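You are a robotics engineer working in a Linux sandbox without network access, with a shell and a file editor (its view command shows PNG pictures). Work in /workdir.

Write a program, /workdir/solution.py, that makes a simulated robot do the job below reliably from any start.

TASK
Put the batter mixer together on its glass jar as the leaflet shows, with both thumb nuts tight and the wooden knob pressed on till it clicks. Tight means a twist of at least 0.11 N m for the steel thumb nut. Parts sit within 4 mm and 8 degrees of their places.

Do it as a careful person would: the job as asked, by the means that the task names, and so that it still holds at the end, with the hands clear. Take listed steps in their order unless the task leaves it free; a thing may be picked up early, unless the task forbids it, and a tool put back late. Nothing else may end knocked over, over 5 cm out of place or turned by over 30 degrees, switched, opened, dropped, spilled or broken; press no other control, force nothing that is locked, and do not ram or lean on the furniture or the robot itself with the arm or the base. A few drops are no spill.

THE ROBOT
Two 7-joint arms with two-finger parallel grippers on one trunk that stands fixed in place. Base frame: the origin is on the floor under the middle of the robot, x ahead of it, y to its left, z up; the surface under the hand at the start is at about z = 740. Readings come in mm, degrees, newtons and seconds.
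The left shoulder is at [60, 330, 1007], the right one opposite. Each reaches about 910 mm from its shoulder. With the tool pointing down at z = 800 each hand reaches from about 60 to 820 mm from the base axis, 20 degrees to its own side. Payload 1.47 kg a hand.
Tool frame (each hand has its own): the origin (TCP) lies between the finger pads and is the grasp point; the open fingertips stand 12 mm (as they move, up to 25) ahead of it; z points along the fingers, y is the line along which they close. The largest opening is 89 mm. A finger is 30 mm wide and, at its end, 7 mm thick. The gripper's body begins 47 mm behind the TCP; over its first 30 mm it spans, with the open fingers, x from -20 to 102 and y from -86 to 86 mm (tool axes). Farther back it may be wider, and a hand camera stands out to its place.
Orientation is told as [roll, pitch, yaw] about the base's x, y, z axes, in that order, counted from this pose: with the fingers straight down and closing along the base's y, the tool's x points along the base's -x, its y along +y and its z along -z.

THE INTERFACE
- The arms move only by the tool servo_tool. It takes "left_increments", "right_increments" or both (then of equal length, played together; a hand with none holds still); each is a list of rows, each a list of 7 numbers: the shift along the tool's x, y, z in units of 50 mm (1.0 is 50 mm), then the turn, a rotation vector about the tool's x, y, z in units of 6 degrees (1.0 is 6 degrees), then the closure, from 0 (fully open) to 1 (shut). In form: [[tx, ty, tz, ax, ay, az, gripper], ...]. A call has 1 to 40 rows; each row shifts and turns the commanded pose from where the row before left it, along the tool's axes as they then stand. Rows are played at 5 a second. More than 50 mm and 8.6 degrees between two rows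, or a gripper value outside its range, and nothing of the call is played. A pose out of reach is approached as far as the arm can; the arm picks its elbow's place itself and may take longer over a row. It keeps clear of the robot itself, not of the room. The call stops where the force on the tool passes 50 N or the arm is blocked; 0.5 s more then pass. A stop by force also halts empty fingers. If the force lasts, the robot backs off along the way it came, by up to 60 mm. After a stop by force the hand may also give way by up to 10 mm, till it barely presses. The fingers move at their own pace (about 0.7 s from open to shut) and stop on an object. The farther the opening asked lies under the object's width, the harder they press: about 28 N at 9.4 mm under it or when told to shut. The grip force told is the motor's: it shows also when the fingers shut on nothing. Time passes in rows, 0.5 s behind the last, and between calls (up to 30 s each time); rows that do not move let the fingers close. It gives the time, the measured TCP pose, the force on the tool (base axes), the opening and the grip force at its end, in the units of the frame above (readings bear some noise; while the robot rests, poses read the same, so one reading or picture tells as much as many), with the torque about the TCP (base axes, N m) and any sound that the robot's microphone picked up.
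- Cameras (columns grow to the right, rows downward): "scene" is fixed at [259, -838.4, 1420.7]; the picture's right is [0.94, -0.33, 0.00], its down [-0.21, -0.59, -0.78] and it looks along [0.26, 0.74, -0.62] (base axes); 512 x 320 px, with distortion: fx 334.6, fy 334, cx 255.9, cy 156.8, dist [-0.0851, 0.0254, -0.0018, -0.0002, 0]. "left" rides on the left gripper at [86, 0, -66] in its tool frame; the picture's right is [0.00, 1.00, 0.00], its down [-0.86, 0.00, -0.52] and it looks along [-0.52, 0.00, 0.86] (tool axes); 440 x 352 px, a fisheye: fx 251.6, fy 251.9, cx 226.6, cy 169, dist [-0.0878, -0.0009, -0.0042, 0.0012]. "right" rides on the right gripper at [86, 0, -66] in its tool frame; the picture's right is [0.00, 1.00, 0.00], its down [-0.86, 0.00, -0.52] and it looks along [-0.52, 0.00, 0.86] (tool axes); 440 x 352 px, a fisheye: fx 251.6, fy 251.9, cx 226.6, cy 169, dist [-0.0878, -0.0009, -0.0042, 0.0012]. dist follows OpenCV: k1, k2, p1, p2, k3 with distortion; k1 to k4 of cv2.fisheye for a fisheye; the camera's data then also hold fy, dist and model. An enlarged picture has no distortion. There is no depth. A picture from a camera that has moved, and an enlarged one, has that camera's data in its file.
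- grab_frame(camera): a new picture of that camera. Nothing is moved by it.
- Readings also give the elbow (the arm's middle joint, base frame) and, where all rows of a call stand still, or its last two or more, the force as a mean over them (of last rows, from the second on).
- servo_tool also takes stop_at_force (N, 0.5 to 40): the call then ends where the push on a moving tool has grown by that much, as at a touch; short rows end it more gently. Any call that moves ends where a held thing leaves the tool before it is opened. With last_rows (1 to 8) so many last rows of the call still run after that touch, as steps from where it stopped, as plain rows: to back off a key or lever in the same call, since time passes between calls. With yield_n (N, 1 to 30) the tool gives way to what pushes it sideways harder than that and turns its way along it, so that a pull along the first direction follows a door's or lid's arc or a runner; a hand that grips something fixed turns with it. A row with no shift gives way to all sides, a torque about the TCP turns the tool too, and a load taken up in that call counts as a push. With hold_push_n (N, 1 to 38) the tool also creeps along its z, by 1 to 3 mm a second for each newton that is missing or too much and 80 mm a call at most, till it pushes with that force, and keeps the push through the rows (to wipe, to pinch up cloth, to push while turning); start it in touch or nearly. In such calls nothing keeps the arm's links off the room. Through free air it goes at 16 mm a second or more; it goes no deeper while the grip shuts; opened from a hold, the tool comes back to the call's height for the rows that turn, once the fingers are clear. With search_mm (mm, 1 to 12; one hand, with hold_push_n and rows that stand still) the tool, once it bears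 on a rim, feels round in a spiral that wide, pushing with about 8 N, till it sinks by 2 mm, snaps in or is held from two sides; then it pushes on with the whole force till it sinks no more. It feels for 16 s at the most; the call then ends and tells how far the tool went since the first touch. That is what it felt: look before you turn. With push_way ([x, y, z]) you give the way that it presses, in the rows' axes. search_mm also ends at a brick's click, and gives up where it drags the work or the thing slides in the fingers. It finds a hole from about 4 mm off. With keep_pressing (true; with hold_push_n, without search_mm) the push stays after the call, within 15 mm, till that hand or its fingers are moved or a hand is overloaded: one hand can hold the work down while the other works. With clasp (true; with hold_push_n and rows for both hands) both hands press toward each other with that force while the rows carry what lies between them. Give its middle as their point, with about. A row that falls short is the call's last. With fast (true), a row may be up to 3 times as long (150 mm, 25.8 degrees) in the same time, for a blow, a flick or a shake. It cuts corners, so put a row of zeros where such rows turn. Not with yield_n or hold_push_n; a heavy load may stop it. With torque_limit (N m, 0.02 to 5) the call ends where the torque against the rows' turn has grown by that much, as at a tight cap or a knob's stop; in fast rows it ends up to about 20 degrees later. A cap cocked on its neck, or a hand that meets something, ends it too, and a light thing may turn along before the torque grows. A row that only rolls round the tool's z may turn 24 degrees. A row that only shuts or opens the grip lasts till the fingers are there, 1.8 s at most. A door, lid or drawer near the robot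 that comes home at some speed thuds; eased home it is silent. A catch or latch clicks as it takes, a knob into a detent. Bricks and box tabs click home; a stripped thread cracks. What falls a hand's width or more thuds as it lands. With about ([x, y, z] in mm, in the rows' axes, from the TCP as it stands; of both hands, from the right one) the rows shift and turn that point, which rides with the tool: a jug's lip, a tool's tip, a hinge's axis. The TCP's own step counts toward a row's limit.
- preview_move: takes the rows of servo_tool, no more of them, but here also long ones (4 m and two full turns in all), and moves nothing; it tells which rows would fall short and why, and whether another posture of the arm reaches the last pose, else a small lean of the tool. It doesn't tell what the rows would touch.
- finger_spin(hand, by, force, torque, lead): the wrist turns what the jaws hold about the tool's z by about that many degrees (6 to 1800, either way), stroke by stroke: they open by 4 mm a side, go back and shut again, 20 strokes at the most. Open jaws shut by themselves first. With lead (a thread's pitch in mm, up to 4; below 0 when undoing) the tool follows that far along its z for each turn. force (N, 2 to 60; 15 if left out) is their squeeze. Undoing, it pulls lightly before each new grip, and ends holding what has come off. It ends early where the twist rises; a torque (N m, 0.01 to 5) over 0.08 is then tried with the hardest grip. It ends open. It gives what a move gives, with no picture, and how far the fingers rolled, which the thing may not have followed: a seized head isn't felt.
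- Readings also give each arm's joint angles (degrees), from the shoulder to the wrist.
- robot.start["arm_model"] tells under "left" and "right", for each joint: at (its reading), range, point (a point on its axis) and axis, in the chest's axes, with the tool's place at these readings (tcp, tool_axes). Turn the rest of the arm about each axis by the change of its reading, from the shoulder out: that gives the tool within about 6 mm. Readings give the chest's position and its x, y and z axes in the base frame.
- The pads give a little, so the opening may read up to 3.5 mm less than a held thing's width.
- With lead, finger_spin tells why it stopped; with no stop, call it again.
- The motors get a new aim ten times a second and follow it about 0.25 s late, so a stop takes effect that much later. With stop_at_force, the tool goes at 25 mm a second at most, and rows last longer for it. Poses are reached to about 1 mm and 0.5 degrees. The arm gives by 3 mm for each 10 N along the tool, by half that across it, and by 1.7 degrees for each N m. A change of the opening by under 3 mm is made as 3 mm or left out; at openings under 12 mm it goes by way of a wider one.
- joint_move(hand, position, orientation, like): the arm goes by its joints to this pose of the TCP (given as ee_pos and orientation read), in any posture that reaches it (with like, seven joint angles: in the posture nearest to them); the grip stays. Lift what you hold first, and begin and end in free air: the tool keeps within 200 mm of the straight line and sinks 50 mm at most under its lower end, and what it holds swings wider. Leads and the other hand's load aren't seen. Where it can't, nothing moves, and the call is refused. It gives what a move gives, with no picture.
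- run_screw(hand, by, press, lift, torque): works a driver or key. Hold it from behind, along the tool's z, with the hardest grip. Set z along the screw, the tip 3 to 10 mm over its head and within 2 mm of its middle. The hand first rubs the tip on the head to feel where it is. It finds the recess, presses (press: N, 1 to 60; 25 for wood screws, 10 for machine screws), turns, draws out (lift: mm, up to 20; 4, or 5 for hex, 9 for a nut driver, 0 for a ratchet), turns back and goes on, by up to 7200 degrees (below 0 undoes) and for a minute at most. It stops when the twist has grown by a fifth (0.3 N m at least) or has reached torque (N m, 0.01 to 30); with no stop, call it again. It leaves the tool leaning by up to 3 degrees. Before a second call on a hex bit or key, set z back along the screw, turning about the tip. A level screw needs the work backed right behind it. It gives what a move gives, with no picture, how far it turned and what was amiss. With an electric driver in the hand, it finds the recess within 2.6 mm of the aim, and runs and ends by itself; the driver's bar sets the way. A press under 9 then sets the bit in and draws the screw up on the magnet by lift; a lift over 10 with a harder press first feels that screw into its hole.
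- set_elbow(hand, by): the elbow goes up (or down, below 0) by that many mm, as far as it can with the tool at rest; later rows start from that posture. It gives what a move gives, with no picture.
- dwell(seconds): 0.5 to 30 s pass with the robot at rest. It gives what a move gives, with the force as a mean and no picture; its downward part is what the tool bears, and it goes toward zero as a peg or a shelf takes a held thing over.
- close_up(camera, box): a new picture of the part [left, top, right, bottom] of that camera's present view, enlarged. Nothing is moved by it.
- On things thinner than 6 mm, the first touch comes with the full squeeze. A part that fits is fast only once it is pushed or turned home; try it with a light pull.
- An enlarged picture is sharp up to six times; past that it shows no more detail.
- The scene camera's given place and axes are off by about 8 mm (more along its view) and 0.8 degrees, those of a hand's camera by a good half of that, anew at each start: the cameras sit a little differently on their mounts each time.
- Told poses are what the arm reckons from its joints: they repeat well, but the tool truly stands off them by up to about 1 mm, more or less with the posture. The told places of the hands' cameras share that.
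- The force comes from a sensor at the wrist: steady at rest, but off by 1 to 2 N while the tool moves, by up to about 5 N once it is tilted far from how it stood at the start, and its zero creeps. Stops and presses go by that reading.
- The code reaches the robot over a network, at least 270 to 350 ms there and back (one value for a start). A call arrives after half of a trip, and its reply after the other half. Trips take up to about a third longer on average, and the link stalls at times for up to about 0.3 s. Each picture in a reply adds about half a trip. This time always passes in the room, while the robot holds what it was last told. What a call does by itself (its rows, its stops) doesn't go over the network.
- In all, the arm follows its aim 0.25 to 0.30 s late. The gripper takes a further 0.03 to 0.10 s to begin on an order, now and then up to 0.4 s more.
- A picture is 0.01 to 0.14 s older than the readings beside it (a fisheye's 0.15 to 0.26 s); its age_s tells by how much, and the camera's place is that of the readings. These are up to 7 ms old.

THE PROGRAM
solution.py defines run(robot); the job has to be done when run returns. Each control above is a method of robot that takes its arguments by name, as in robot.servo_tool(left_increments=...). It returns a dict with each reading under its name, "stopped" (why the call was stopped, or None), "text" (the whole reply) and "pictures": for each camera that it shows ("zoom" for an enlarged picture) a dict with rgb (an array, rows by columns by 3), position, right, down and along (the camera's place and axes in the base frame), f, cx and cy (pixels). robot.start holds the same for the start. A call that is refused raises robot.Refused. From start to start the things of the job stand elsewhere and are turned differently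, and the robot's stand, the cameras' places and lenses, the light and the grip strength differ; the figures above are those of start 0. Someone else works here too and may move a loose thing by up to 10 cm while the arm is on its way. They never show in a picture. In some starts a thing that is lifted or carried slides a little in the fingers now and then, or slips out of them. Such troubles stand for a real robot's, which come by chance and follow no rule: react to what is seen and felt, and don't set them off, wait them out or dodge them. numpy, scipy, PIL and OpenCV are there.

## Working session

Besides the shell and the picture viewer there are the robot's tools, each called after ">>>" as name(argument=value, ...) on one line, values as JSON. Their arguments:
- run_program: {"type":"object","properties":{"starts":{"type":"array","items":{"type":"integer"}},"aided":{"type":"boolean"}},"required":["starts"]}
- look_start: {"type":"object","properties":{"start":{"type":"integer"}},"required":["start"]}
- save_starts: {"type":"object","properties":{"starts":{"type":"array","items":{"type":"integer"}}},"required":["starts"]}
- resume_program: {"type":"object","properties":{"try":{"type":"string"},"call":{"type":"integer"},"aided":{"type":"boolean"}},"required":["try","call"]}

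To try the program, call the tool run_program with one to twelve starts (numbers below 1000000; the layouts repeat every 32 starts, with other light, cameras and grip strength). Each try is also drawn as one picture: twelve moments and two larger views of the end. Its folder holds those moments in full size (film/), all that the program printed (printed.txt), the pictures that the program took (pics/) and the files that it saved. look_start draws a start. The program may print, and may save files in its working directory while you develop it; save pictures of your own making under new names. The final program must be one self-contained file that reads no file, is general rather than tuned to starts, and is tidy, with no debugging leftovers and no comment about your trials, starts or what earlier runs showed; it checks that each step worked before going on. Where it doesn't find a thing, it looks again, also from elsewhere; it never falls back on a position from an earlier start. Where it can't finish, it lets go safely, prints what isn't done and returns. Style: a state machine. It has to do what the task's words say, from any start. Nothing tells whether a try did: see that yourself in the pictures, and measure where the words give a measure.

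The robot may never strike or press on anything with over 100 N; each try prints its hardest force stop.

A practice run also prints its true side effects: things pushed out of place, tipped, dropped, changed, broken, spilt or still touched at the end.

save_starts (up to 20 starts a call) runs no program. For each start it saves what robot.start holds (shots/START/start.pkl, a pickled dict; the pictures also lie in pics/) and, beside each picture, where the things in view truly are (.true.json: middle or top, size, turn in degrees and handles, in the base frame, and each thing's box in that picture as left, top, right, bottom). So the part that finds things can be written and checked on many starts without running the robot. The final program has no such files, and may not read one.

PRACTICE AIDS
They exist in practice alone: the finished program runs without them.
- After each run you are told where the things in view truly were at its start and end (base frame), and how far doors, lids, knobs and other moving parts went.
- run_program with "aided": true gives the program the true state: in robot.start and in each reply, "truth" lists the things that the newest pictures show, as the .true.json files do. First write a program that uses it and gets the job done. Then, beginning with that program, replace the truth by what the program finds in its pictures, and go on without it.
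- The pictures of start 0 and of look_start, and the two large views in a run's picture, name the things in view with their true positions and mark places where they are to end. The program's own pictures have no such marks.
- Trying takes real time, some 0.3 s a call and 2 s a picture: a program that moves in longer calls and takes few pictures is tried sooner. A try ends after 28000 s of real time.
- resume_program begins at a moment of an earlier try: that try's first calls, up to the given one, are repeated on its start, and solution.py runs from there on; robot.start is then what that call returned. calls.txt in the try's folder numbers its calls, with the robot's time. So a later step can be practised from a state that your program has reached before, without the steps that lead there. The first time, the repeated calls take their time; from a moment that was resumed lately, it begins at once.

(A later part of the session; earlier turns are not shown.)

```bash
cd /workdir && cat src/70_job.py
```

```text
# ---------------------------------------------------------------- the job

class Step:
    """One step of the leaflet: a part goes on the point `at` of the part named `on`.

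    height: where it ends over the jar's foot. rise: from how far above that it is lowered.
    near: how close to its end it has to sink. spins: the turns at which it fits.
    over: other parts that it passes over. socket: its point that goes on.
    travel: the last of the way, which it has to be screwed or pressed.
    """

    def __init__(self, label, kind, on, at, height, rise, near, spins, over=(), socket=(0, 0), travel=0):
        self.label, self.kind, self.on, self.at, self.height, self.rise = label, kind, on, at, height, rise
        self.near, self.spins, self.over, self.socket, self.travel = near, spins, over, socket, travel


DECK = JAR_HEIGHT + PLATE_TOP
STEPS = [
    *[Step(f"beater {i + 1}", "beater", "jar", (*at, SOCKET_TOP), SOCKET_FLOOR, 114, 8, QUARTERS)
      for i, at in enumerate(SHAFTS)],
    Step("plate", "plate", "jar", (0, 0, JAR_HEIGHT), JAR_HEIGHT, 40, 4, (0,), ("beater 1", "beater 2")),
    *[Step(f"brass gear {i + 1}", "brass gear", f"beater {i + 1}", (0, 0, BEATER_LENGTH - 6), DECK, 28, 6, QUARTERS)
      for i in range(2)],
    Step("red gear", "red gear", "plate", (*AXLE, AXLE_TOP), DECK, 32, 6, QUARTERS),
    Step("bridge", "bridge", "plate", (*AXLE, STUD_TOP), JAR_HEIGHT + SPACER_TOP, 51, 6, (0, 180)),
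    *[Step(f"thumb nut {i + 1}", "thumb nut", "plate", (*at, STUD_TOP), JAR_HEIGHT + SPACER_TOP + BRIDGE_THICK, 24, 10.5,
           range(0, 360, 30), travel=7) for i, at in enumerate(POSTS)],
    Step("crank", "crank", "red gear", (0, 0, RED_TOP - 3), DECK + HUB_TOP, 26, 6, QUARTERS, socket=(-CRANK_ARM, 0)),
    Step("knob", "knob", "crank", (CRANK_ARM, 0, CRANK_PIN_TOP), DECK + HUB_TOP + CRANK_THICK, 26, 10, range(0, 360, 15),
         travel=7),
]
TILES = {"left": (500, 250, 0), "right": (-500, -250)}
SURVEY_SHIFTS = ((0, 0), (-70, 90), (20, -90))
SMALL_TURNS = attitudes([0], 1, (0, -4, 4, -8, 8))
FAIR_FIT, MOST_TROUBLES = 0.3, 10
TIGHT, TIGHT_UNHELD, STEADYING, HARDEST_PUSH = 0.2, 0.16, 10, 40


class Job:
    """The state machine. Each state is a method that returns the next one."""

    def __init__(self, robot):
        self.link, self.world, dice = Link(robot), World(), np.random.default_rng(0)
        self.arms = self.world.arms = [Arm(self.link, name, self.world, dice) for name in ("left", "right")]
        self.todo, self.troubles = list(STEPS), 0
        self.surveys, self.views, self.calibrated, self.refuted = 0, {}, set(), []
        self.part = self.arm = self.grasp = self.opening = self.onward = None
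        self.fastened, self.doubts = None, 0

    def run(self):
        state = self.survey
        while state is not None:
            state = self.advance(state)

    def advance(self, state):
        try:
            return state()
        except Trouble as trouble:
            return self.recover(trouble)

    @property
    def step(self):
        return self.todo[0]

    def use(self, arm):
        """Get the other arm out of the way. If this one hems it in, this one goes first."""
        other = self.other(arm)
        if norm(other.tool[:3, 3] - other.home[:3, 3]) > 10:
            try:
                other.go(other.home)
            except Blocked:
                arm.go(arm.home)
                other.go(other.home)
        return arm

    def other(self, arm):
        return self.arms[1 - self.arms.index(arm)]

    def nearest_arm(self, thing):
        return min(self.arms, key=lambda arm: norm((thing.core - arm.chain.shoulder)[:2]))

    # -- finding things

    def survey(self):
        """Photograph the whole table and take stock of what lies on it."""
        shift = SURVEY_SHIFTS[self.surveys % len(SURVEY_SHIFTS)]
        self.surveys += 1
        for arm in self.arms:
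            self.use(arm)
            for row, y in enumerate(TILES[arm.name]):
                for x in (265, 515, 765)[::1 - 2 * (row % 2)]:
                    eye = np.array([np.clip(x + shift[0], 400, 600), np.clip(y + shift[1], -450, 450), 1160.0])
                    R = downward(0, 16 + np.degrees(np.arctan2(x - eye[0], 400)))
                    arm.go(pose(eye - R @ arm.mount[:3, 3], R), FULL_GAP)
                    self.views[x, y] = arm.look(np.array([x, y, self.world.table + 20]), 155)
        self.take_stock()
        return self.calibrate if len(self.calibrated) < len(self.arms) else self.choose

    def likeliest(self, survey, kind, allowed, count):
        """(score, thing) for the best few spots for a kind of part. A spot that has proved empty before counts for less."""
        spots = list(itertools.islice(survey.spots(kind, allowed), count + 4))
        if kind.radius < 25:
            spots = [survey.examine(kind, spot) for spot in spots]
        spots = [(score * 0.6 ** sum(name == kind.name and norm(xy - at) < 15 for name, at in self.refuted), xy, R)
                 for score, xy, R in spots]
        best = []
        for score, xy, R in sorted(spots, key=first, reverse=True):
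            if all(cdist([xy], other.cloud[:, :2]).min() > 8 for _, other in best):
                best.append((score, Thing(kind, self.world.resting(kind, xy, R), SURVEY_DOUBT)))
        return best[:count]

    def take_stock(self):
        world, xy, survey = self.world, map_xy(), Survey(self.views, self.world.table)
        allowed = (np.abs(xy[..., 0] - 520) < 280) & (np.abs(xy[..., 1]) < 450)
        if len(world.built) < 2:
            world.built["jar"] = self.likeliest(survey, kit()["jar"], allowed, 1)[0][1]
        if world.board is None:
            world.board = survey.board(world.built["jar"].core)
            world.set_leaflet(survey.leaflet(world.board))
        allowed = (world.inside_board(xy) > -160) & ((xy - world.board[:2, 3]) @ world.board[:2, 0] > -230)
        if len(world.sheet):
            allowed &= ~footprint(np.vstack([world.sheet, world.sheet + [400, 0, 0]]), 8)
        allowed &= ~footprint(world.built["jar"].cloud, 4)
        wanted = collections.Counter([step.kind for step in self.todo if step.label not in world.built] + ["stand"] * 2)
        wanted.subtract(arm.held.kind.name for arm in self.arms if arm.held is not None)
        world.loose = [thing for thing in world.loose if thing.kind.name == "rails"]
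        for name, kind in kit().items():
            for score, thing in self.likeliest(survey, kind, allowed, wanted[name]) if wanted[name] > 0 else ():
                if score > (0.5 if name == "stand" else 0.15):
                    world.loose.append(thing)
                    allowed &= ~footprint(thing.cloud, 6)

    def calibrate(self):
        """Find out how each arm's camera and joints are off their told places, from a flat part seen from all sides."""
        for arm in self.arms:
            if arm.name in self.calibrated:
                continue
            flat = [thing for thing in self.world.loose if thing.kind.name in ("plate", "bridge")]
            if not flat:
                raise Lost("neither the plate nor the bridge was found")
            thing = min(flat, key=lambda thing: norm((thing.core - arm.chain.shoulder)[:2]))
            kind, sightings = thing.kind, []
            for _ in self.use(arm).tour(thing.core, kind.radius, 10, variety=1.0):
                view = arm.look(thing.core, kind.radius + 20)
                score, T = recognise_level(view, kind, thing.core)
                if score > 1.3 * kind.clear:
                    sightings.append((view, arm.chain.forward(arm.joints)[1:], T))
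            if len(sightings) < 7:
                self.refute(thing)
            correction, zeros, T, stray = calibrate(kind, sightings)
            if stray > 1.2 or agreement([view for view, _, _ in sightings], kind.shape, T) < kind.clear:
                raise Lost(f"the {arm.name} camera's views of the {kind.name} do not agree")
            arm.correction, arm.zeros = correction, zeros
            arm.aim = arm.tool
            self.calibrated.add(arm.name)
            self.measured(thing, T)
            for view in self.views.values():
                view.camera = view.told @ correction if view.name == arm.name else view.camera
        self.world.board = None
        self.take_stock()
        return self.choose

    def refute(self, thing):
        self.refuted.append((thing.kind.name, thing.core[:2]))
        raise Lost(f"the {thing.kind.name} is not where it seemed to be")

    def measured(self, thing, T):
        """Take note of a loose part's pose from a close look."""
        if thing.kind.name == "knob":
            T = pose(T[:3, 3], frame(T[:3, 2], Z if abs(T[2, 2]) < 0.99 else X))
        thing.T, thing.doubt = T, 0.0
        on_rails = thing.kind.name == "bridge" and T[2, 3] - self.world.support(T[:3, 3]) > 5
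        if on_rails and all(other.kind.name != "rails" for other in self.world.loose):
            self.world.loose.append(Thing(kit()["rails"], T))

    def choose(self):
        """Decide what to work on."""
        if not self.todo:
            return self.finish
        for arm in self.arms:
            if arm.held is not None:
                self.arm, self.part = arm, arm.held
                return self.onward
        if self.step.label in self.world.built:
            return self.check
        parts = [thing for thing in self.world.loose if thing.kind.name == self.step.kind]
        if not parts:
            raise Lost(f"no {self.step.kind} was found")
        self.part = parts[0] if self.part not in parts else self.part
        return self.find

    def doubtful_beside(self, part):
        tree = cKDTree(part.cloud)
        return [thing for thing in self.world.loose if thing.doubt and tree.query(thing.cloud)[0].min() < 35]

    def find(self):
        """Measure the part, and the things close beside it, from two sides; if it does not show, from two others."""
        part, arm = self.part, self.use(self.nearest_arm(self.part))
        views = {thing: [] for thing in (part, *self.doubtful_beside(part))}
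        for count, _ in enumerate(arm.tour(part.core, part.kind.radius, 4)):
            for thing in views:
                views[thing].append(arm.look(thing.core, thing.kind.radius + 18))
            if count % 2:
                fits = {thing: identify(views[thing][-2:], thing.kind, thing.core) for thing in views}
                seen = [thing for thing in views if fits[thing][0] > thing.kind.clear]
                for thing in seen:
                    self.measured(thing, fits[thing][1])
                if part in seen:
                    return self.plan
        self.refute(part)

    def inspect(self, arm, labels):
        """Measure the mixer as far as it is built, and some of its parts closely. Gives how well each of them shows."""
        built = self.world.built
        base = built.get("plate", built["jar"])
        bridged = all(step.label != "bridge" for step in self.todo)
        kind, body = (kit()["bridged plate"], (base, built["bridge"])) if bridged else (base.kind, (base,))
        close, wide = {label: [] for label in labels if built[label] is not base}, []
        for _ in self.use(arm).tour(apply(built["jar"].T, [0, 0, DECK if "plate" in built else 70]), 80, 2):
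            wide.append(arm.look(apply(base.T, [0, 0, 10 if "plate" in built else 60]), 88, body))
            for label in close:
                close[label].append(arm.look(*self.showing(built[label]), [built[label]]))
        score, T = seek(wide, kind, Prior(base.T, (5, 5, 2, 0.5, 0.5, 5)), SMALL_TURNS)
        if score < 1.3 * kind.clear or base.doubt:
            score, T = max((score, T), recognise(wide, kind, base.core, (14, 14, 3)), key=first)
        if score < kind.clear:
            raise Lost(f"the {base.kind.name} is not where it was")
        move, scores = T @ inv(base.T), dict.fromkeys(labels, score)
        for thing in built.values():
            thing.T, thing.doubt = move @ thing.T, 0.0
        for label, views in close.items():
            scores[label], built[label].T = self.locate(views, label)
        return scores

    def locate(self, views, label):
        """(agreement, pose) of a part of the mixer that is about in its place."""
        part, step = self.world.built[label], next(step for step in STEPS if step.label == label)
        goal = min(self.goals(step), key=lambda goal: turn_between(goal, part.T))
        T = pose(goal[:3, 3] + step.travel / 2 * Z, turn(Z, bearing(part.T[:3, 0])))
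        if part.kind.name == "beater" and "plate" not in self.world.built:
            leans = [turn(heading(side), lean) for lean in (1.2, 2.4) for side in range(0, 360, 45)]
            return track(views, part.kind, Prior(T, (0.7, 0.7, 1, 3, 3, 10)), 1.5, leans)
        if part.kind.name == "beater":
            return seek(views, part.kind, Prior(T, (1, 1, 1, 0.3, 0.3, 10)), SMALL_TURNS, (3, 3, 1))
        depth = 4 + step.travel / 2
        return seek(views, part.kind, Prior(T, (1.5, 1.5, depth, 2, 2, 10)), SMALL_TURNS, (3, 3, depth))

    def showing(self, thing):
        """Middle and radius of what shows of a part of the mixer."""
        if thing.kind.name == "beater" and "plate" in self.world.built:
            return apply(thing.T, [0, 0, BEATER_LENGTH - 8]), 20
        return thing.core, thing.kind.radius + 8

    # -- planning

    def goals(self, step):
        """The poses at which the step's part may end."""
        anchor = self.world.built[step.on].T
        place = [*apply(anchor, step.at)[:2], self.world.built["jar"].T[2, 3] + step.height]
        goals = [pose(place, turn(Z, bearing(anchor[:3, 0]) + spin)) @ pose([*-np.array(step.socket), 0])
                 for spin in step.spins]
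        if step.kind == "crank":
            return [min(goals, key=lambda goal: goal[:3, 0] @ self.world.built["plate"].T[:3, 1])]
        return goals

    def fitting(self, arm, obstacles, grip, width):
        """(cost, pose) of the tool for fitting the part with this grip."""
        options = [(0, goal @ inv(grip)) for goal in self.goals(self.step)]
        return best_landing(arm, obstacles, options, width, self.step.rise)

    def parking(self, arm, obstacles, spots, grip, width):
        """(cost, pose) of the tool for laying the part down with this grip."""
        return best_landing(arm, obstacles, rest_options(self.world, spots, self.part.kind, grip, width), width, 30)

    def shaft_grasp(self, arm):
        """(cost, grasp) with which an arm can stand a beater in its socket."""
        obstacles = Obstacles(self.world, None, self.part)
        grasps = [grasp for grasp in shaft_hold().usable(self.goals(self.step)[0], self.world, True) if grasp.T[1, 1] > 0.9]
        return min(((grasp.cost + self.fitting(arm, obstacles, inv(grasp.T), grasp.width)[0], grasp)
                    for grasp in grasps), key=first)

    def plan(self):
        """Choose the arm and the grasp. A part that no grasp takes to its place is first laid down elsewhere.
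< truncated lines 284-299 >
... inv(grasp.T), grasp.width)[0], False), self.park
        if plan is None:
            self.part, world.bumps = None, []
            world.loose = [thing for thing in world.loose if thing not in (part, *self.doubtful_beside(part))] + [part]
            raise Trouble(f"no grasp reaches the {part.kind.name}")
        _, self.arm, self.grasp, self.opening = plan
        return self.pick

    # -- handling

    def take(self, arm, grasp, spread):
        """From just before the part: look once more, slide the open jaws over it and shut them."""
        part = self.part
        view = arm.look(part.core, part.kind.radius + 10, [part])
        score, T = seek([view], part.kind, Prior(part.T, spread, pose(part.core)), [np.eye(3)], 2 * np.array(spread[:3]))
        if score < 0.8 * part.kind.clear:
            raise Lost(f"the {part.kind.name} has been moved")
        part.T = T
        offset = arm.settle(T @ grasp.T @ pose([0, 0, 10 - APPROACH]))
        if arm.line(offset @ T @ grasp.T, step=3, stop_at_force=6) and norm((inv(arm.tool) @ T @ grasp.T)[:3, 3]) > 2:
            self.world.bumps.append(apply(arm.tool, fingertips(arm.gap)))
            arm.line(arm.tool @ pose([0, 0, -APPROACH]), step=10)
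            raise Trouble(f"the fingers met something beside the {part.kind.name}")
        arm.jaws(0)
        if not -5 < arm.gap - grasp.width < 3:
            arm.jaws(max(grasp.width, arm.gap) + 2 * SPARE)
            arm.line(arm.tool @ pose([0, 0, -APPROACH]), step=10)
            raise Trouble(f"the jaws did not get hold of the {part.kind.name}")
        slip = (inv(arm.tool) @ T @ grasp.T)[:3, 3] * [1, 0, 1]
        arm.held, arm.grip, arm.width = part, pose(slip) @ inv(grasp.T), grasp.width
        self.world.bumps.clear()

    def check_grip(self, arm):
        """Measure how the part sits in the jaws. One that cannot be made out there is to be laid down."""
        kind, expected = arm.held.kind, arm.tool @ arm.grip
        view = arm.look(apply(expected, kind.core), kind.radius + 14, [arm.held])
        score, T = track_held(view, kind, expected, arm.tool @ pose([0, 0, tip_length(arm.gap) - 6]))
        if score < FAIR_FIT:
            self.onward = self.park
            raise Trouble(f"the {kind.name} does not sit in the jaws as it should")
        arm.grip = inv(arm.tool) @ T

    def pick(self):
        arm, grasp, part = self.use(self.arm), self.grasp, self.part
        arm.go(part.T @ grasp.T @ pose([0, 0, -APPROACH]), self.opening)
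        self.take(arm, grasp, (2, 2, 0.5, 1, 1, 2))
        self.world.loose.remove(part)
        arm.line(shifted(arm.aim, APPROACH * Z), step=8)
        self.check_grip(arm)
        return self.onward

    def meeting(self, giver, taker):
        """Pose of the beater, and the taker's grasp on it, at which it can pass from hand to hand."""
        obstacles, options, found = Obstacles(self.world, None), [], []
        side = bearing(taker.chain.shoulder - giver.chain.shoulder)
        grasps = passes(giver.grip, giver.gap, self.shaft_grasp(taker)[1])
        places = [(cost / 3 + (z - 900) / 60, [*spot, z]) for cost, spot in self.world.free_spots(60, 3)
                  for z in (900, 960, 1040)]
        for (cost, place), swing, tilt, (cramp, grasp) in itertools.product(places, (0, -30, 30), (35, 50), grasps):
            axis = turn(Z, side + swing) @ turn(Y, tilt) @ Z
            R = frame(axis, -Z) @ frame(Z, giver.grip[2, :3]).T
            options.append((cost + abs(swing) / 40 + cramp, pose(place - R @ [0, 0, 80], R), grasp))
        for cost, T, grasp in sorted(options, key=first):
            hands = ((giver, T @ inv(giver.grip)), (taker, T @ grasp.T))
            if len(found) < 20 and all(arm.room(obstacles, S) > 25 for arm, S in hands):
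                cost += sum(arm.effort(obstacles, S @ pose([0, 0, -back])) for arm, S in hands for back in (0, 60)) / 2
                if cost < np.inf and giver.elbow_room(hands[0][1], *hands[1]) > 20:
                    found.append((cost + giver.dice.random(), T, grasp))
        if not found:
            self.onward = self.park
            raise Trouble("the hands find no place to meet")
        return min(found, key=first)[1:]

    def hand_over(self):
        """Pass the beater to the other hand, which takes it by the end of its shaft."""
        giver, taker, part = self.arm, self.other(self.arm), self.part
        T, grasp = self.meeting(giver, taker)
        self.use(giver).go(T @ inv(giver.grip))
        self.check_grip(giver)
        part.T = giver.tool @ giver.grip
        taker.go(part.T @ grasp.T @ pose([0, 0, -APPROACH]), 24)
        self.take(taker, grasp, (1.5, 1.5, 1.5, 1, 1, 1))
        giver.held, self.arm, self.onward = None, taker, self.fit
        giver.jaws(giver.gap + 22)
        giver.line(giver.aim @ pose([0, 0, -70]), step=10)
        self.check_grip(self.use(taker))
        return self.fit

    def release(self, arm):
        part, arm.held = arm.held, None
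        part.T = arm.tool @ arm.grip
        arm.jaws(max(arm.gap + 2 * RELEASE_SPARE, 15))
        arm.line(arm.aim @ pose([0, 0, -APPROACH]), step=6)

    def park(self):
        """Lay the part down on the board, where it can be taken again."""
        arm, part = self.use(self.arm), self.part
        spots = self.world.free_spots(part.kind.radius, 3)
        _, T = self.parking(arm, Obstacles(self.world, None), spots, arm.grip, arm.width)
        if T is None:
            raise Trouble(f"there is no room to lay the {part.kind.name} down")
        arm.go(shifted(T, 40 * Z))
        arm.lower(T)
        self.release(arm)
        part.doubt = SURVEY_DOUBT
        self.world.loose.insert(0, part)
        return self.find

    def way_in(self, goal):
        """The poses through which the part is lowered to a goal, from the hover on."""
        step, seat = self.step, shifted(goal, -1.2 * Z)
        if step.kind != "plate":
            return [shifted(goal, step.rise * Z), seat]
        tips = np.array([apply(self.world.built[label].T, [0, 0, BEATER_LENGTH - 3]) for label in step.over])
        R = turn(Z, bearing(tips[1] - tips[0]))
        threaded = pose([*(tips.mean(0) - R @ [*np.mean(SHAFTS, axis=0), 0])[:2], goal[2, 3]], R)
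        return [shifted(threaded, step.rise * Z), shifted(threaded, 17 * Z), shifted(goal, 14 * Z), seat]

    def fit(self):
        """Put the part in its place."""
        arm, step = self.arm, self.step
        if min(self.inspect(arm, (step.on, *step.over)).values()) < FAIR_FIT and self.troubles < 3:
            raise Trouble(f"the place of the {step.kind} does not show well")
        _, T = self.fitting(arm, Obstacles(self.world, None), arm.grip, arm.width)
        if T is None:
            self.onward = self.park
            return self.park
        hover, *way = self.way_in(T @ arm.grip)
        arm.go(hover @ inv(arm.grip))
        self.check_grip(arm)
        hover, *way = [T @ inv(arm.grip) for T in (hover, *way)]
        offset, self.link.sounds = arm.settle(shifted(hover, -4 * Z)), ""
        if not all(arm.sink(offset @ T, step.near) for T in way):
            arm.line(shifted(arm.aim, (hover[2, 3] - arm.aim[2, 3]) * Z), step=6)
            raise Trouble(f"the {step.kind} does not go on")
        self.world.built[step.label], self.fastened, self.doubts = self.part, None, 0
        self.release(arm)
        return self.check

    def from_above(self, point, gap, leans=(0,)):
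        """(cost, arm, pose) of each arm that can bring its fingertips down on a point of the mixer, the best first."""
        obstacles, best = Obstacles(self.world, None, self.part), []
        for arm in self.arms:
            options = []
            for side, lean in itertools.product(range(0, 360, 45), leans):
                R = downward(side, lean)
                T = pose(point - R[:, 2] * tip_length(gap), R)
                options.append((arm.effort(obstacles, T) + lean / 4 + arm.dice.random() / 2, arm, T))
            best.append(min(options, key=first))
        if min(best, key=first)[0] == np.inf:
            raise Trouble(f"no hand reaches the {self.step.kind} from above")
        return sorted((option for option in best if option[0] < np.inf), key=first)

    def steadying(self, arm, turning):
        """(cost, pose) at which shut fingers lie on the far stud, clear of the other hand turning at a pose."""
        obstacles, options = Obstacles(self.world, None), []
        stud = apply(self.world.built["plate"].T, [-self.step.at[0], self.step.at[1], STUD_TOP + 1])
        swept = np.vstack([apply(turning @ pose(R=turn(Z, spin)), hand(NUT_WIDTH + 16).points) for spin in range(0, 360, 15)])
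        for swing, roll in itertools.product(range(-60, 61, 15), (-90, 0, 90)):
            R = downward(bearing(turning[:3, 3] - stud) + swing, 84)
            T = pose(stud + R @ [PAD_HALF, 0, 10 - tip_length(0)], R @ turn(Z, roll))
            apart = hand(0).distance(apply(inv(T), swept)).min()
            if apart > 15 and obstacles.from_hand(shifted(T, 8 * Z), 0) > 4:
                cost = sum(arm.effort(obstacles, T @ pose([0, 0, -back])) for back in (0, 70)) / 2
                if cost < np.inf and arm.elbow_room(T, self.other(arm), turning) > 25:
                    options.append((cost + max(0, 30 - apart) / 5 + arm.dice.random(), T))
        return min(options, key=first, default=(np.inf, None))

    def tighten(self):
        """Screw the nut down with one hand, while the other, if it gets there, keeps the mixer from turning."""
        gap, plans = NUT_WIDTH + 2 * SPARE, []
        for cost, arm, T in self.from_above(apply(self.part.T, [0, 0, NUT_COLLAR]), gap):
            effort, rest = self.steadying(self.other(arm), T)
            plans += [(cost + effort + 5 * self.troubles, arm, T, rest), (cost + 15, arm, T, None)]
        _, self.arm, T, rest = min(plans, key=first)
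        helper = self.use(self.arm if rest is None else self.other(self.arm))
        with contextlib.nullcontext() if rest is None else helper.leaning(rest, STEADYING):
            self.arm.go(shifted(T, APPROACH * Z), gap)
            try:
                self.screw_down(self.arm, self.part, gap, TIGHT_UNHELD if rest is None else TIGHT)
            finally:
                self.arm.line(shifted(self.arm.aim, (T[2, 3] + APPROACH - self.arm.aim[2, 3]) * Z), step=6)
        return self.check

    def screw_down(self, arm, nut, gap, torque):
        """Turn the nut till it is down on the bridge and takes the twist, centring the jaws on it between runs."""
        seat, self.fastened = self.goals(self.step)[0][2, 3], False
        for _ in range(10):
            T = pose(nut.T[:3, 3] + (NUT_COLLAR + tip_length(gap)) * Z, downward(bearing(arm.tool[:3, 0])))
            if arm.tool[2, 3] > T[2, 3] + 10 and arm.lower(arm.settle(shifted(T, 16 * Z)) @ T) > 5:
                raise Trouble("the open jaws do not go over the thumb nut")
            arm.settle(T)
            tight = arm.spin(780, torque)
            expected = Prior(shifted(nut.T, max(seat - nut.T[2, 3], -2 * THREAD_PITCH) * Z), (1, 1, 2, 2, 2, 20))
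            view = arm.look(nut.core, nut.kind.radius + 10, [nut])
            score, nut.T = seek([view], nut.kind, expected, attitudes([0], 1, nut.kind.spins))
            if score < nut.kind.clear:
                raise Trouble("the thumb nut does not show between the fingers")
            if tight and nut.T[2, 3] > seat + 2:
                arm.spin(-180, 2 * torque)
                raise Trouble("the thumb nut sticks before it is down")
            if tight:
                self.fastened = True
                return
        raise Trouble("the thumb nut does not come tight")

    def clicked(self):
        return "snap" in self.link.sounds or "click" in self.link.sounds

    def press(self):
        """Push the knob onto its pin with the shut fingers, till it clicks."""
        _, self.arm, T = self.from_above(apply(self.part.T, [0, 0, KNOB_HEIGHT]), 0, (0, 10, 20))[0]
        arm = self.use(self.arm)
        arm.go(shifted(T, 25 * Z), 0)
        offset = arm.settle(shifted(T, 8 * Z))
        arm.bear_down(offset @ T, HARDEST_PUSH, self.clicked)
        self.part.T = shifted(self.part.T, min(0, arm.tool[2, 3] - T[2, 3]) * Z)
        arm.line(shifted(offset @ T, APPROACH * Z), step=4)
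        self.fastened = self.clicked()
        if not self.fastened:
            raise Trouble("the knob has not clicked")
        return self.check

    def misfit(self, step):
        """How far a part of the mixer is from its place: sideways, upwards and in degrees."""
        part = self.world.built[step.label]
        goal = min(self.goals(step), key=lambda goal: turn_between(goal, part.T))
        off = part.core - apply(goal, part.kind.core)
        return norm(off[:2]), off[2], angle(part.T[:3, 2], Z) if step.travel else turn_between(goal, part.T)

    def check(self):
        """See that the part sits in its place. If it twice does not, it counts as loose and is fitted anew."""
        step, self.part = self.step, self.world.built[self.step.label]
        score = self.inspect(self.arm, (step.label,))[step.label]
        aside, above, askew = self.misfit(step)
        if score < FAIR_FIT or aside > 3.5 or above > 2.5 + step.travel or askew > 7:
            self.doubts += 1
            if self.doubts > 1 and self.fastened is None:
                self.part.doubt = SURVEY_DOUBT
                self.world.loose.insert(0, self.world.built.pop(step.label))
            raise Trouble(f"the {step.kind} does not sit right")
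        if step.travel and (above > 3 or not self.fastened):
            return self.press if step.kind == "knob" else self.tighten
        print(f"{step.label}: in place")
        self.todo.pop(0)
        self.troubles = 0
        return self.choose

    # -- endings

    def recover(self, trouble):
        print(f"{self.step.label if self.todo else 'end'}: {trouble}")
        self.troubles += 1
        if self.troubles > MOST_TROUBLES:
            return self.finish
        return self.survey if isinstance(trouble, Lost) or len(self.calibrated) < 2 else self.choose

    def set_down(self):
        """Lower the held part onto whatever is under it, and let go."""
        self.arm.lower(shifted(self.arm.aim, -self.world.headroom(self.arm.load(self.arm.aim)).min() * Z))
        self.release(self.arm)

    def finish(self):
        """Lay down what is still held, take the hands away and tell how the job stands."""
        for arm, lay_down in itertools.product(self.arms, (self.park, self.set_down)):
            if arm.held is not None:
                self.arm, self.part = arm, arm.held
                with contextlib.suppress(Trouble):
                    lay_down()
        for arm in self.arms:
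            with contextlib.suppress(Trouble):
                arm.go(arm.home)
        print("Not done: " + ", ".join(step.label for step in self.todo) if self.todo else "The mixer is put together.")


def run(robot):
    Job(robot).run()
```

>>> run_program(starts=[5,14,31,8,9,17,18,19])

```text
start 5: the program ran to its end; ended at 1989 s after 734 calls; force stops 0; side effects: none; picture: runs/035_start5/film.png
truly, at the start (base frame, mm): wire beater middle [676.0, 221.0, 759.0], turned 164.0 degrees; wire beater middle [667.0, 296.0, 767.0], turned 98.0 degrees; cream gear plate middle [479.0, 246.0, 775.0], turned -56.0 degrees; small brass gear middle [677.0, -6.0, 746.0], turned -67.0 degrees; small brass gear middle [652.0, 113.0, 758.0], turned -97.0 degrees; large red gear middle [491.0, -373.0, 779.0], turned 54.0 degrees; green bridge middle [520.0, -180.0, 764.0], turned -90.0 degrees; green crank middle [675.0, -263.0, 764.0], turned 42.0 degrees; steel thumb nut middle [604.0, -267.0, 759.0], turned -121.0 degrees; steel thumb nut middle [607.0, -338.0, 759.0], turned 36.0 degrees; wooden crank knob middle [642.0, -87.0, 764.0], turned -60.0 degrees; glass mixer jar middle [515.0, 20.0, 807.0], turned -90.0 degrees; oak parts board middle [495.0, 20.0, 754.0], turned -90.0 degrees
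truly, at the end (base frame, mm): wire beater middle [501.0, -6.0, 823.0], turned 180.0 degrees; wire beater middle [500.0, 46.0, 823.0], turned -179.0 degrees; cream gear plate middle [517.0, 20.0, 879.0], turned -90.0 degrees; small brass gear middle [501.0, 46.0, 874.0], turned 1.0 degrees; small brass gear middle [501.0, -6.0, 874.0], turned 180.0 degrees; large red gear middle [527.0, 20.0, 895.0], turned 179.0 degrees; green bridge middle [527.0, 20.0, 885.0], turned 91.0 degrees; green crank middle [503.0, 20.0, 920.0], turned 179.0 degrees; steel thumb nut middle [526.0, 70.0, 896.0], turned -76.0 degrees; steel thumb nut middle [527.0, -30.0, 896.0], turned -76.0 degrees; wooden crank knob middle [479.0, 20.0, 936.0], turned 96.0 degrees
beater 1: in place
beater 2: in place
plate: in place
brass gear 1: in place
brass gear 2: in place
red gear: in place
bridge: in place
thumb nut 1: in place
thumb nut 2: in place
crank: in place
knob: in place
The mixer is put together.

start 14: the program ran to its end; ended at 2644 s after 1035 calls; force stops 0; side effects: mixer knob on the floor; picture: runs/035_start14/film.png
truly, at the start (base frame, mm): wire beater middle [585.0, 165.0, 771.0], turned -40.0 degrees; wire beater middle [577.0, 297.0, 770.0], turned 74.0 degrees; cream gear plate middle [373.0, 336.0, 775.0], turned -32.0 degrees; small brass gear middle [629.0, -279.0, 746.0], turned -130.0 degrees; small brass gear middle [600.0, -132.0, 758.0], turned 38.0 degrees; large red gear middle [362.0, -244.0, 779.0], turned 165.0 degrees; green bridge middle [470.0, -130.0, 764.0], turned -90.0 degrees; green crank middle [317.0, 187.0, 767.0], turned -25.0 degrees; steel thumb nut middle [368.0, -318.0, 759.0], turned 27.0 degrees; steel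 thumb nut middle [427.0, -321.0, 759.0], turned -16.0 degrees; wooden crank knob middle [268.0, 1.0, 759.0], turned 148.0 degrees; glass mixer jar middle [465.0, 70.0, 807.0], turned -90.0 degrees; oak parts board middle [445.0, 70.0, 754.0], turned -90.0 degrees
truly, at the end (base frame, mm): wire beater middle [450.0, 95.0, 823.0], turned 0.0 degrees; wire beater middle [450.0, 43.0, 823.0], turned 91.0 degrees; cream gear plate middle [467.0, 68.0, 879.0], turned -90.0 degrees; small brass gear middle [450.0, 42.0, 874.0], turned -180.0 degrees; small brass gear middle [451.0, 95.0, 874.0], turned 1.0 degrees; large red gear middle [476.0, 68.0, 895.0], turned 180.0 degrees; green bridge middle [475.0, 68.0, 885.0], turned -90.0 degrees; green crank middle [453.0, 69.0, 920.0], turned 180.0 degrees; steel thumb nut middle [476.0, 118.0, 896.0], turned 14.0 degrees; steel thumb nut middle [476.0, 18.0, 896.0], turned -107.0 degrees; wooden crank knob middle [1012.0, 72.0, 12.0], turned 87.0 degrees; glass mixer jar middle [466.0, 69.0, 807.0], turned -90.0 degrees; oak parts board middle [445.0, 70.0, 754.0], turned -90.0 degrees; leaflet middle [784.0, 115.0, 873.0], turned -82.0 degrees; pot stand frame middle [555.0, -765.0, 749.0], turned -90.0 degrees
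beater 1: no free way for the left arm
beater 1: in place
beater 2: the fingers met something beside the beater
beater 2: in place
plate: in place
brass gear 1: in place
brass gear 2: no grasp reaches the brass gear
brass gear 2: in place
red gear: in place
bridge: in place
thumb nut 1: in place
thumb nut 2: in place
crank: in place
knob: the knob is not where it seemed to be
knob: the knob is not where it seemed to be
knob: the knob is not where it seemed to be
knob: the knob is not where it seemed to be
knob: the knob is not where it seemed to be
knob: the knob is not where it seemed to be
knob: the knob is not where it seemed to be
knob: the knob is not where it seemed to be
knob: the knob is not where it seemed to be

start 31: the program ran to its end; ended at 563 s after 191 calls; force stops 0; side effects: mixer beater1 on the floor; picture: runs/035_start31/film.png
truly, at the start (base frame, mm): wire beater middle [721.0, 142.0, 760.0], turned -20.0 degrees; wire beater middle [688.0, 298.0, 770.0], turned 89.0 degrees; cream gear plate middle [521.0, 223.0, 775.0], turned -96.0 degrees; small brass gear middle [725.0, -96.0, 752.0], turned 148.0 degrees; small brass gear middle [663.0, 71.0, 758.0], turned -162.0 degrees; large red gear middle [467.0, -339.0, 779.0], turned -62.0 degrees; green bridge middle [570.0, -130.0, 764.0], turned -90.0 degrees; green crank middle [696.0, -31.0, 767.0], turned 3.0 degrees; steel thumb nut middle [626.0, -339.0, 759.0], turned -87.0 degrees; steel thumb nut middle [579.0, -311.0, 759.0], turned -55.0 degrees; wooden crank knob middle [668.0, -87.0, 764.0], turned 140.0 degrees; glass mixer jar middle [565.0, 70.0, 807.0], turned -90.0 degrees; oak parts board middle [545.0, 70.0, 754.0], turned -90.0 degrees
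truly, at the end (base frame, mm): wire beater middle [549.0, 96.0, 823.0], turned -180.0 degrees; wire beater middle [220.0, -477.0, 15.0], turned 25.0 degrees; cream gear plate middle [521.0, 223.0, 775.0], turned -96.0 degrees; small brass gear middle [726.0, -96.0, 752.0], turned 148.0 degrees; small brass gear middle [663.0, 71.0, 758.0], turned -162.0 degrees; large red gear middle [467.0, -339.0, 779.0], turned -62.0 degrees; green bridge middle [570.0, -130.0, 764.0], turned -90.0 degrees; green crank middle [696.0, -31.0, 767.0], turned 3.0 degrees; steel thumb nut middle [626.0, -339.0, 759.0], turned -87.0 degrees; steel thumb nut middle [579.0, -311.0, 759.0], turned -55.0 degrees; wooden crank knob middle [668.0, -87.0, 764.0], turned 140.0 degrees; glass mixer jar middle [565.0, 70.0, 807.0], turned -90.0 degrees; oak parts board middle [545.0, 70.0, 754.0], turned -90.0 degrees; leaflet middle [855.0, 70.0, 873.0], turned -90.0 degrees
beater 1: in place
beater 2: no free way for the left arm
beater 2: no free way for the left arm
beater 2: no free way for the left arm
beater 2: no free way for the left arm
beater 2: no free way for the left arm
beater 2: no free way for the left arm
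beater 2: no free way for the left arm
beater 2: no free way for the left arm
beater 2: no free way for the left arm
beater 2: no free way for the left arm
beater 2: no free way for the left arm
Not done: beater 2, plate, brass gear 1, brass gear 2, red gear, bridge, thumb nut 1, thumb nut 2, crank, knob

start 8: the program ran to its end; ended at 1951 s after 718 calls; force stops 0; side effects: none; picture: runs/035_start8/film.png
truly, at the start (base frame, mm): wire beater middle [359.0, 275.0, 771.0], turned -83.0 degrees; wire beater middle [647.0, 150.0, 755.0], turned -17.0 degrees; cream gear plate middle [447.0, 162.0, 775.0], turned -175.0 degrees; small brass gear middle [608.0, -367.0, 758.0], turned 148.0 degrees; small brass gear middle [263.0, -145.0, 746.0], turned 99.0 degrees; large red gear middle [467.0, -403.0, 779.0], turned 82.0 degrees; green bridge middle [470.0, -230.0, 764.0], turned -90.0 degrees; green crank middle [330.0, -22.0, 767.0], turned -87.0 degrees; steel thumb nut middle [565.0, -395.0, 759.0], turned 91.0 degrees; steel thumb nut middle [279.0, -359.0, 759.0], turned -52.0 degrees; wooden crank knob middle [573.0, -229.0, 764.0], turned -152.0 degrees; glass mixer jar middle [465.0, -30.0, 807.0], turned -90.0 degrees; oak parts board middle [445.0, -30.0, 754.0], turned -90.0 degrees
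truly, at the end (base frame, mm): wire beater middle [450.0, -57.0, 823.0], turned -88.0 degrees; wire beater middle [451.0, -4.0, 823.0], turned -179.0 degrees; cream gear plate middle [468.0, -31.0, 879.0], turned -92.0 degrees; small brass gear middle [452.0, -4.0, 874.0], turned 179.0 degrees; small brass gear middle [450.0, -56.0, 874.0], turned 90.0 degrees; large red gear middle [477.0, -31.0, 895.0], turned 179.0 degrees; green bridge middle [477.0, -31.0, 885.0], turned -92.0 degrees; green crank middle [453.0, -31.0, 920.0], turned 179.0 degrees; steel thumb nut middle [478.0, 19.0, 896.0], turned -9.0 degrees; steel thumb nut middle [475.0, -81.0, 896.0], turned -77.0 degrees; wooden crank knob middle [430.0, -30.0, 936.0], turned -32.0 degrees
beater 1: in place
beater 2: in place
plate: in place
brass gear 1: in place
brass gear 2: in place
red gear: the red gear is not where it seemed to be
red gear: in place
bridge: in place
thumb nut 1: in place
thumb nut 2: in place
crank: in place
knob: in place
The mixer is put together.

start 9: the program ran to its end; ended at 2206 s after 789 calls; force stops 0; side effects: none; picture: runs/035_start9/film.png
truly, at the start (base frame, mm): wire beater middle [551.0, 164.0, 767.0], turned 161.0 degrees; wire beater middle [474.0, 313.0, 773.0], turned 37.0 degrees; cream gear plate middle [332.0, 349.0, 775.0], turned -105.0 degrees; small brass gear middle [524.0, 73.0, 758.0], turned -62.0 degrees; small brass gear middle [365.0, -188.0, 758.0], turned 108.0 degrees; large red gear middle [359.0, -258.0, 779.0], turned -14.0 degrees; green bridge middle [420.0, -180.0, 764.0], turned -90.0 degrees; green crank middle [238.0, 75.0, 767.0], turned -37.0 degrees; steel thumb nut middle [416.0, -333.0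, 759.0], turned 165.0 degrees; steel thumb nut middle [250.0, -324.0, 759.0], turned -146.0 degrees; wooden crank knob middle [613.0, -290.0, 752.0], turned -140.0 degrees; glass mixer jar middle [415.0, 20.0, 807.0], turned -90.0 degrees; oak parts board middle [395.0, 20.0, 754.0], turned -90.0 degrees; leaflet middle [734.0, -35.0, 873.0], turned -99.0 degrees
truly, at the end (base frame, mm): wire beater middle [401.0, -6.0, 823.0], turned -90.0 degrees; wire beater middle [402.0, 46.0, 823.0], turned 89.0 degrees; cream gear plate middle [418.0, 20.0, 879.0], turned -91.0 degrees; small brass gear middle [402.0, -6.0, 874.0], turned 90.0 degrees; small brass gear middle [403.0, 47.0, 874.0], turned 89.0 degrees; large red gear middle [428.0, 20.0, 895.0], turned -1.0 degrees; green bridge middle [428.0, 20.0, 885.0], turned -91.0 degrees; green crank middle [404.0, 20.0, 920.0], turned 179.0 degrees; steel thumb nut middle [428.0, 70.0, 896.0], turned -169.0 degrees; steel thumb nut middle [427.0, -30.0, 896.0], turned -168.0 degrees; wooden crank knob middle [381.0, 20.0, 936.0], turned -17.0 degrees; pot stand frame middle [505.0, -815.0, 749.0], turned -90.0 degrees
beater 1: in place
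beater 2: in place
plate: in place
brass gear 1: in place
brass gear 2: in place
red gear: in place
bridge: in place
thumb nut 1: in place
thumb nut 2: the thumb nut is not where it seemed to be
thumb nut 2: in place
crank: in place
knob: in place
The mixer is put together.

start 17: the program ran to its end; ended at 1910 s after 700 calls; force stops 0; side effects: none; picture: runs/035_start17/film.png
truly, at the start (base frame, mm): wire beater middle [716.0, 127.0, 771.0], turned 25.0 degrees; wire beater middle [730.0, 301.0, 767.0], turned -144.0 degrees; cream gear plate middle [487.0, 189.0, 775.0], turned 149.0 degrees; small brass gear middle [753.0, 1.0, 758.0], turned -128.0 degrees; small brass gear middle [707.0, -32.0, 758.0], turned 170.0 degrees; large red gear middle [695.0, -375.0, 779.0], turned 55.0 degrees; green bridge middle [620.0, -180.0, 764.0], turned -90.0 degrees; green crank middle [444.0, 39.0, 767.0], turned -134.0 degrees; steel thumb nut middle [542.0, -346.0, 759.0], turned 116.0 degrees; steel thumb nut middle [561.0, -397.0, 759.0], turned -8.0 degrees; wooden crank knob middle [531.0, -255.0, 764.0], turned -122.0 degrees; glass mixer jar middle [615.0, 20.0, 807.0], turned -90.0 degrees; oak parts board middle [595.0, 20.0, 754.0], turned -90.0 degrees
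truly, at the end (base frame, mm): wire beater middle [602.0, -7.0, 823.0], turned 90.0 degrees; wire beater middle [604.0, 45.0, 823.0], turned -2.0 degrees; cream gear plate middle [619.0, 18.0, 879.0], turned -94.0 degrees; small brass gear middle [602.0, -7.0, 874.0], turned 177.0 degrees; small brass gear middle [605.0, 45.0, 874.0], turned 85.0 degrees; large red gear middle [629.0, 17.0, 895.0], turned -2.0 degrees; green bridge middle [629.0, 18.0, 885.0], turned -94.0 degrees; green crank middle [605.0, 18.0, 921.0], turned 178.0 degrees; steel thumb nut middle [632.0, 67.0, 896.0], turned 132.0 degrees; steel thumb nut middle [625.0, -32.0, 896.0], turned 10.0 degrees; wooden crank knob middle [581.0, 19.0, 937.0], turned -55.0 degrees
beater 1: in place
beater 2: in place
plate: in place
brass gear 1: in place
brass gear 2: in place
red gear: in place
bridge: in place
thumb nut 1: in place
thumb nut 2: in place
crank: in place
knob: in place
The mixer is put together.

start 18: the program ran to its end; ended at 1832 s after 661 calls; force stops 0; side effects: none; picture: runs/035_start18/film.png
truly, at the start (base frame, mm): wire beater middle [519.0, 255.0, 771.0], turned 70.0 degrees; wire beater middle [409.0, 244.0, 771.0], turned 12.0 degrees; cream gear plate middle [445.0, 118.0, 775.0], turned -178.0 degrees; small brass gear middle [473.0, -171.0, 758.0], turned -34.0 degrees; small brass gear middle [330.0, -216.0, 758.0], turned -137.0 degrees; large red gear middle [393.0, -362.0, 779.0], turned -165.0 degrees; green bridge middle [520.0, -230.0, 764.0], turned -90.0 degrees; green crank middle [359.0, -125.0, 767.0], turned -166.0 degrees; steel thumb nut middle [449.0, -353.0, 759.0], turned -89.0 degrees; steel thumb nut middle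 [591.0, -423.0, 759.0], turned -70.0 degrees; wooden crank knob middle [341.0, -265.0, 764.0], turned 34.0 degrees; glass mixer jar middle [515.0, -30.0, 807.0], turned -90.0 degrees; oak parts board middle [495.0, -30.0, 754.0], turned -90.0 degrees
truly, at the end (base frame, mm): wire beater middle [500.0, -56.0, 823.0], turned -91.0 degrees; wire beater middle [501.0, -4.0, 823.0], turned -91.0 degrees; cream gear plate middle [517.0, -31.0, 879.0], turned -92.0 degrees; small brass gear middle [501.0, -4.0, 874.0], turned -92.0 degrees; small brass gear middle [500.0, -56.0, 874.0], turned -93.0 degrees; large red gear middle [526.0, -31.0, 895.0], turned -2.0 degrees; green bridge middle [526.0, -31.0, 885.0], turned 88.0 degrees; green crank middle [503.0, -30.0, 920.0], turned 178.0 degrees; steel thumb nut middle [527.0, 19.0, 896.0], turned -47.0 degrees; steel thumb nut middle [524.0, -81.0, 896.0], turned -107.0 degrees; wooden crank knob middle [479.0, -30.0, 936.0], turned 89.0 degrees
beater 1: in place
beater 2: in place
plate: in place
brass gear 1: in place
brass gear 2: in place
red gear: in place
bridge: in place
thumb nut 1: in place
thumb nut 2: in place
crank: in place
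knob: in place
The mixer is put together.

start 19: the program ran to its end; ended at 2154 s after 858 calls; force stops 0; side effects: none; picture: runs/035_start19/film.png
truly, at the start (base frame, mm): wire beater middle [619.0, 199.0, 771.0], turned -13.0 degrees; wire beater middle [606.0, 381.0, 771.0], turned 171.0 degrees; cream gear plate middle [459.0, 302.0, 775.0], turned -50.0 degrees; small brass gear middle [601.0, 110.0, 758.0], turned 25.0 degrees; small brass gear middle [690.0, 101.0, 758.0], turned 96.0 degrees; large red gear middle [675.0, -344.0, 779.0], turned -87.0 degrees; green bridge middle [570.0, -180.0, 764.0], turned -90.0 degrees; green crank middle [453.0, -161.0, 767.0], turned 85.0 degrees; steel thumb nut middle [602.0, -378.0, 759.0], turned 36.0 degrees; steel thumb nut middle [536.0, -359.0, 759.0], turned 135.0 degrees; wooden crank knob middle [765.0, -262.0, 752.0], turned 140.0 degrees; glass mixer jar middle [565.0, 20.0, 807.0], turned -90.0 degrees; oak parts board middle [545.0, 20.0, 754.0], turned -90.0 degrees
truly, at the end (base frame, mm): wire beater middle [551.0, 46.0, 823.0], turned -179.0 degrees; wire beater middle [550.0, -6.0, 823.0], turned -1.0 degrees; cream gear plate middle [567.0, 20.0, 879.0], turned -91.0 degrees; small brass gear middle [551.0, 46.0, 874.0], turned 0.0 degrees; small brass gear middle [550.0, -6.0, 874.0], turned 87.0 degrees; large red gear middle [576.0, 20.0, 895.0], turned -3.0 degrees; green bridge middle [576.0, 19.0, 885.0], turned -91.0 degrees; green crank middle [553.0, 21.0, 921.0], turned 177.0 degrees; steel thumb nut middle [577.0, 70.0, 896.0], turned 13.0 degrees; steel thumb nut middle [575.0, -30.0, 896.0], turned 102.0 degrees; wooden crank knob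 middle [529.0, 22.0, 937.0], turned -99.0 degrees
beater 1: in place
beater 2: in place
plate: in place
brass gear 1: in place
brass gear 2: in place
red gear: in place
bridge: in place
thumb nut 1: the thumb nut slipped out of the fingers
thumb nut 1: in place
thumb nut 2: in place
crank: the crank has been moved
crank: in place
knob: the knob is not where it seemed to be
knob: the knob is not where it seemed to be
knob: in place
The mixer is put together.
```

```bash
cd /workdir && cat dev/l.sh; grep -n '!!' runs/035_start14/log.txt | head -30; echo; grep -n '!!' runs/035_start31/log.txt | head; ls runs/035_start14 | head -30; wc -l runs/035_start14/log.txt runs/035_start31/log.txt
```

```text
#!/bin/bash
# dev/l.sh RUN [tail lines]
d=/workdir/runs/$1; [ -d $d ] || d=$(ls -d /workdir/runs/$1* | tail -1)
grep -v -E "joint_move.*stop=None|calibrate [lr]|stop_at_force.*stop=None ..$" $d/log.txt | sed -E "s/stopped in row ([0-9]+) \((left|right) hand\): the force on the tool changed by as much as was asked.*/touch row \1/; s/servo_tool //; s/'stop_at_force'/saf/; s/ +/ /g; s/\[ /[/g" | cut -c1-${3:-210} | tail -${2:-60}
47:!!  ['hand_over', 'go', 'go', '<genexpr>', 'route'] no free way for the left arm
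74:!!  ['pick', 'take'] the fingers met something beside the beater
147:!!  ['plan'] no grasp reaches the brass gear
308:!!  ['find', 'refute'] the knob is not where it seemed to be
319:!!  ['find', 'refute'] the knob is not where it seemed to be
335:!!  ['find', 'refute'] the knob is not where it seemed to be
346:!!  ['find', 'refute'] the knob is not where it seemed to be
357:!!  ['find', 'refute'] the knob is not where it seemed to be
371:!!  ['find', 'refute'] the knob is not where it seemed to be
385:!!  ['find', 'refute'] the knob is not where it seemed to be
396:!!  ['find', 'refute'] the knob is not where it seemed to be
409:!!  ['find', 'refute'] the knob is not where it seemed to be
423:!!  ['find', 'refute'] the knob is not where it seemed to be

84:!!  ['hand_over', 'use', 'go', 'go', '<genexpr>', 'route'] no free way for the left arm
89:!!  ['fit', 'inspect', 'use', 'go', 'go', '<genexpr>', 'route'] no free way for the left arm
94:!!  ['fit', 'inspect', 'use', 'go', 'go', '<genexpr>', 'route'] no free way for the left arm
99:!!  ['fit', 'inspect', 'use', 'go', 'go', '<genexpr>', 'route'] no free way for the left arm
104:!!  ['fit', 'inspect', 'use', 'go', 'go', '<genexpr>', 'route'] no free way for the left arm
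109:!!  ['fit', 'inspect', 'use', 'go', 'go', '<genexpr>', 'route'] no free way for the left arm
114:!!  ['fit', 'inspect', 'use', 'go', 'go', '<genexpr>', 'route'] no free way for the left arm
119:!!  ['fit', 'inspect', 'use', 'go', 'go', '<genexpr>', 'route'] no free way for the left arm
124:!!  ['fit', 'inspect', 'use', 'go', 'go', '<genexpr>', 'route'] no free way for the left arm
129:!!  ['fit', 'inspect', 'use', 'go', 'go', '<genexpr>', 'route'] no free way for the left arm
calls.txt
film
film.png
fit
log.txt
pics
printed.txt
solution.py
state
survey1.pkl
survey10.pkl
survey2.pkl
survey3.pkl
survey4.pkl
survey5.pkl
survey6.pkl
survey7.pkl
survey8.pkl
survey9.pkl
  423 runs/035_start14/log.txt
  143 runs/035_start31/log.txt
  566 total
```

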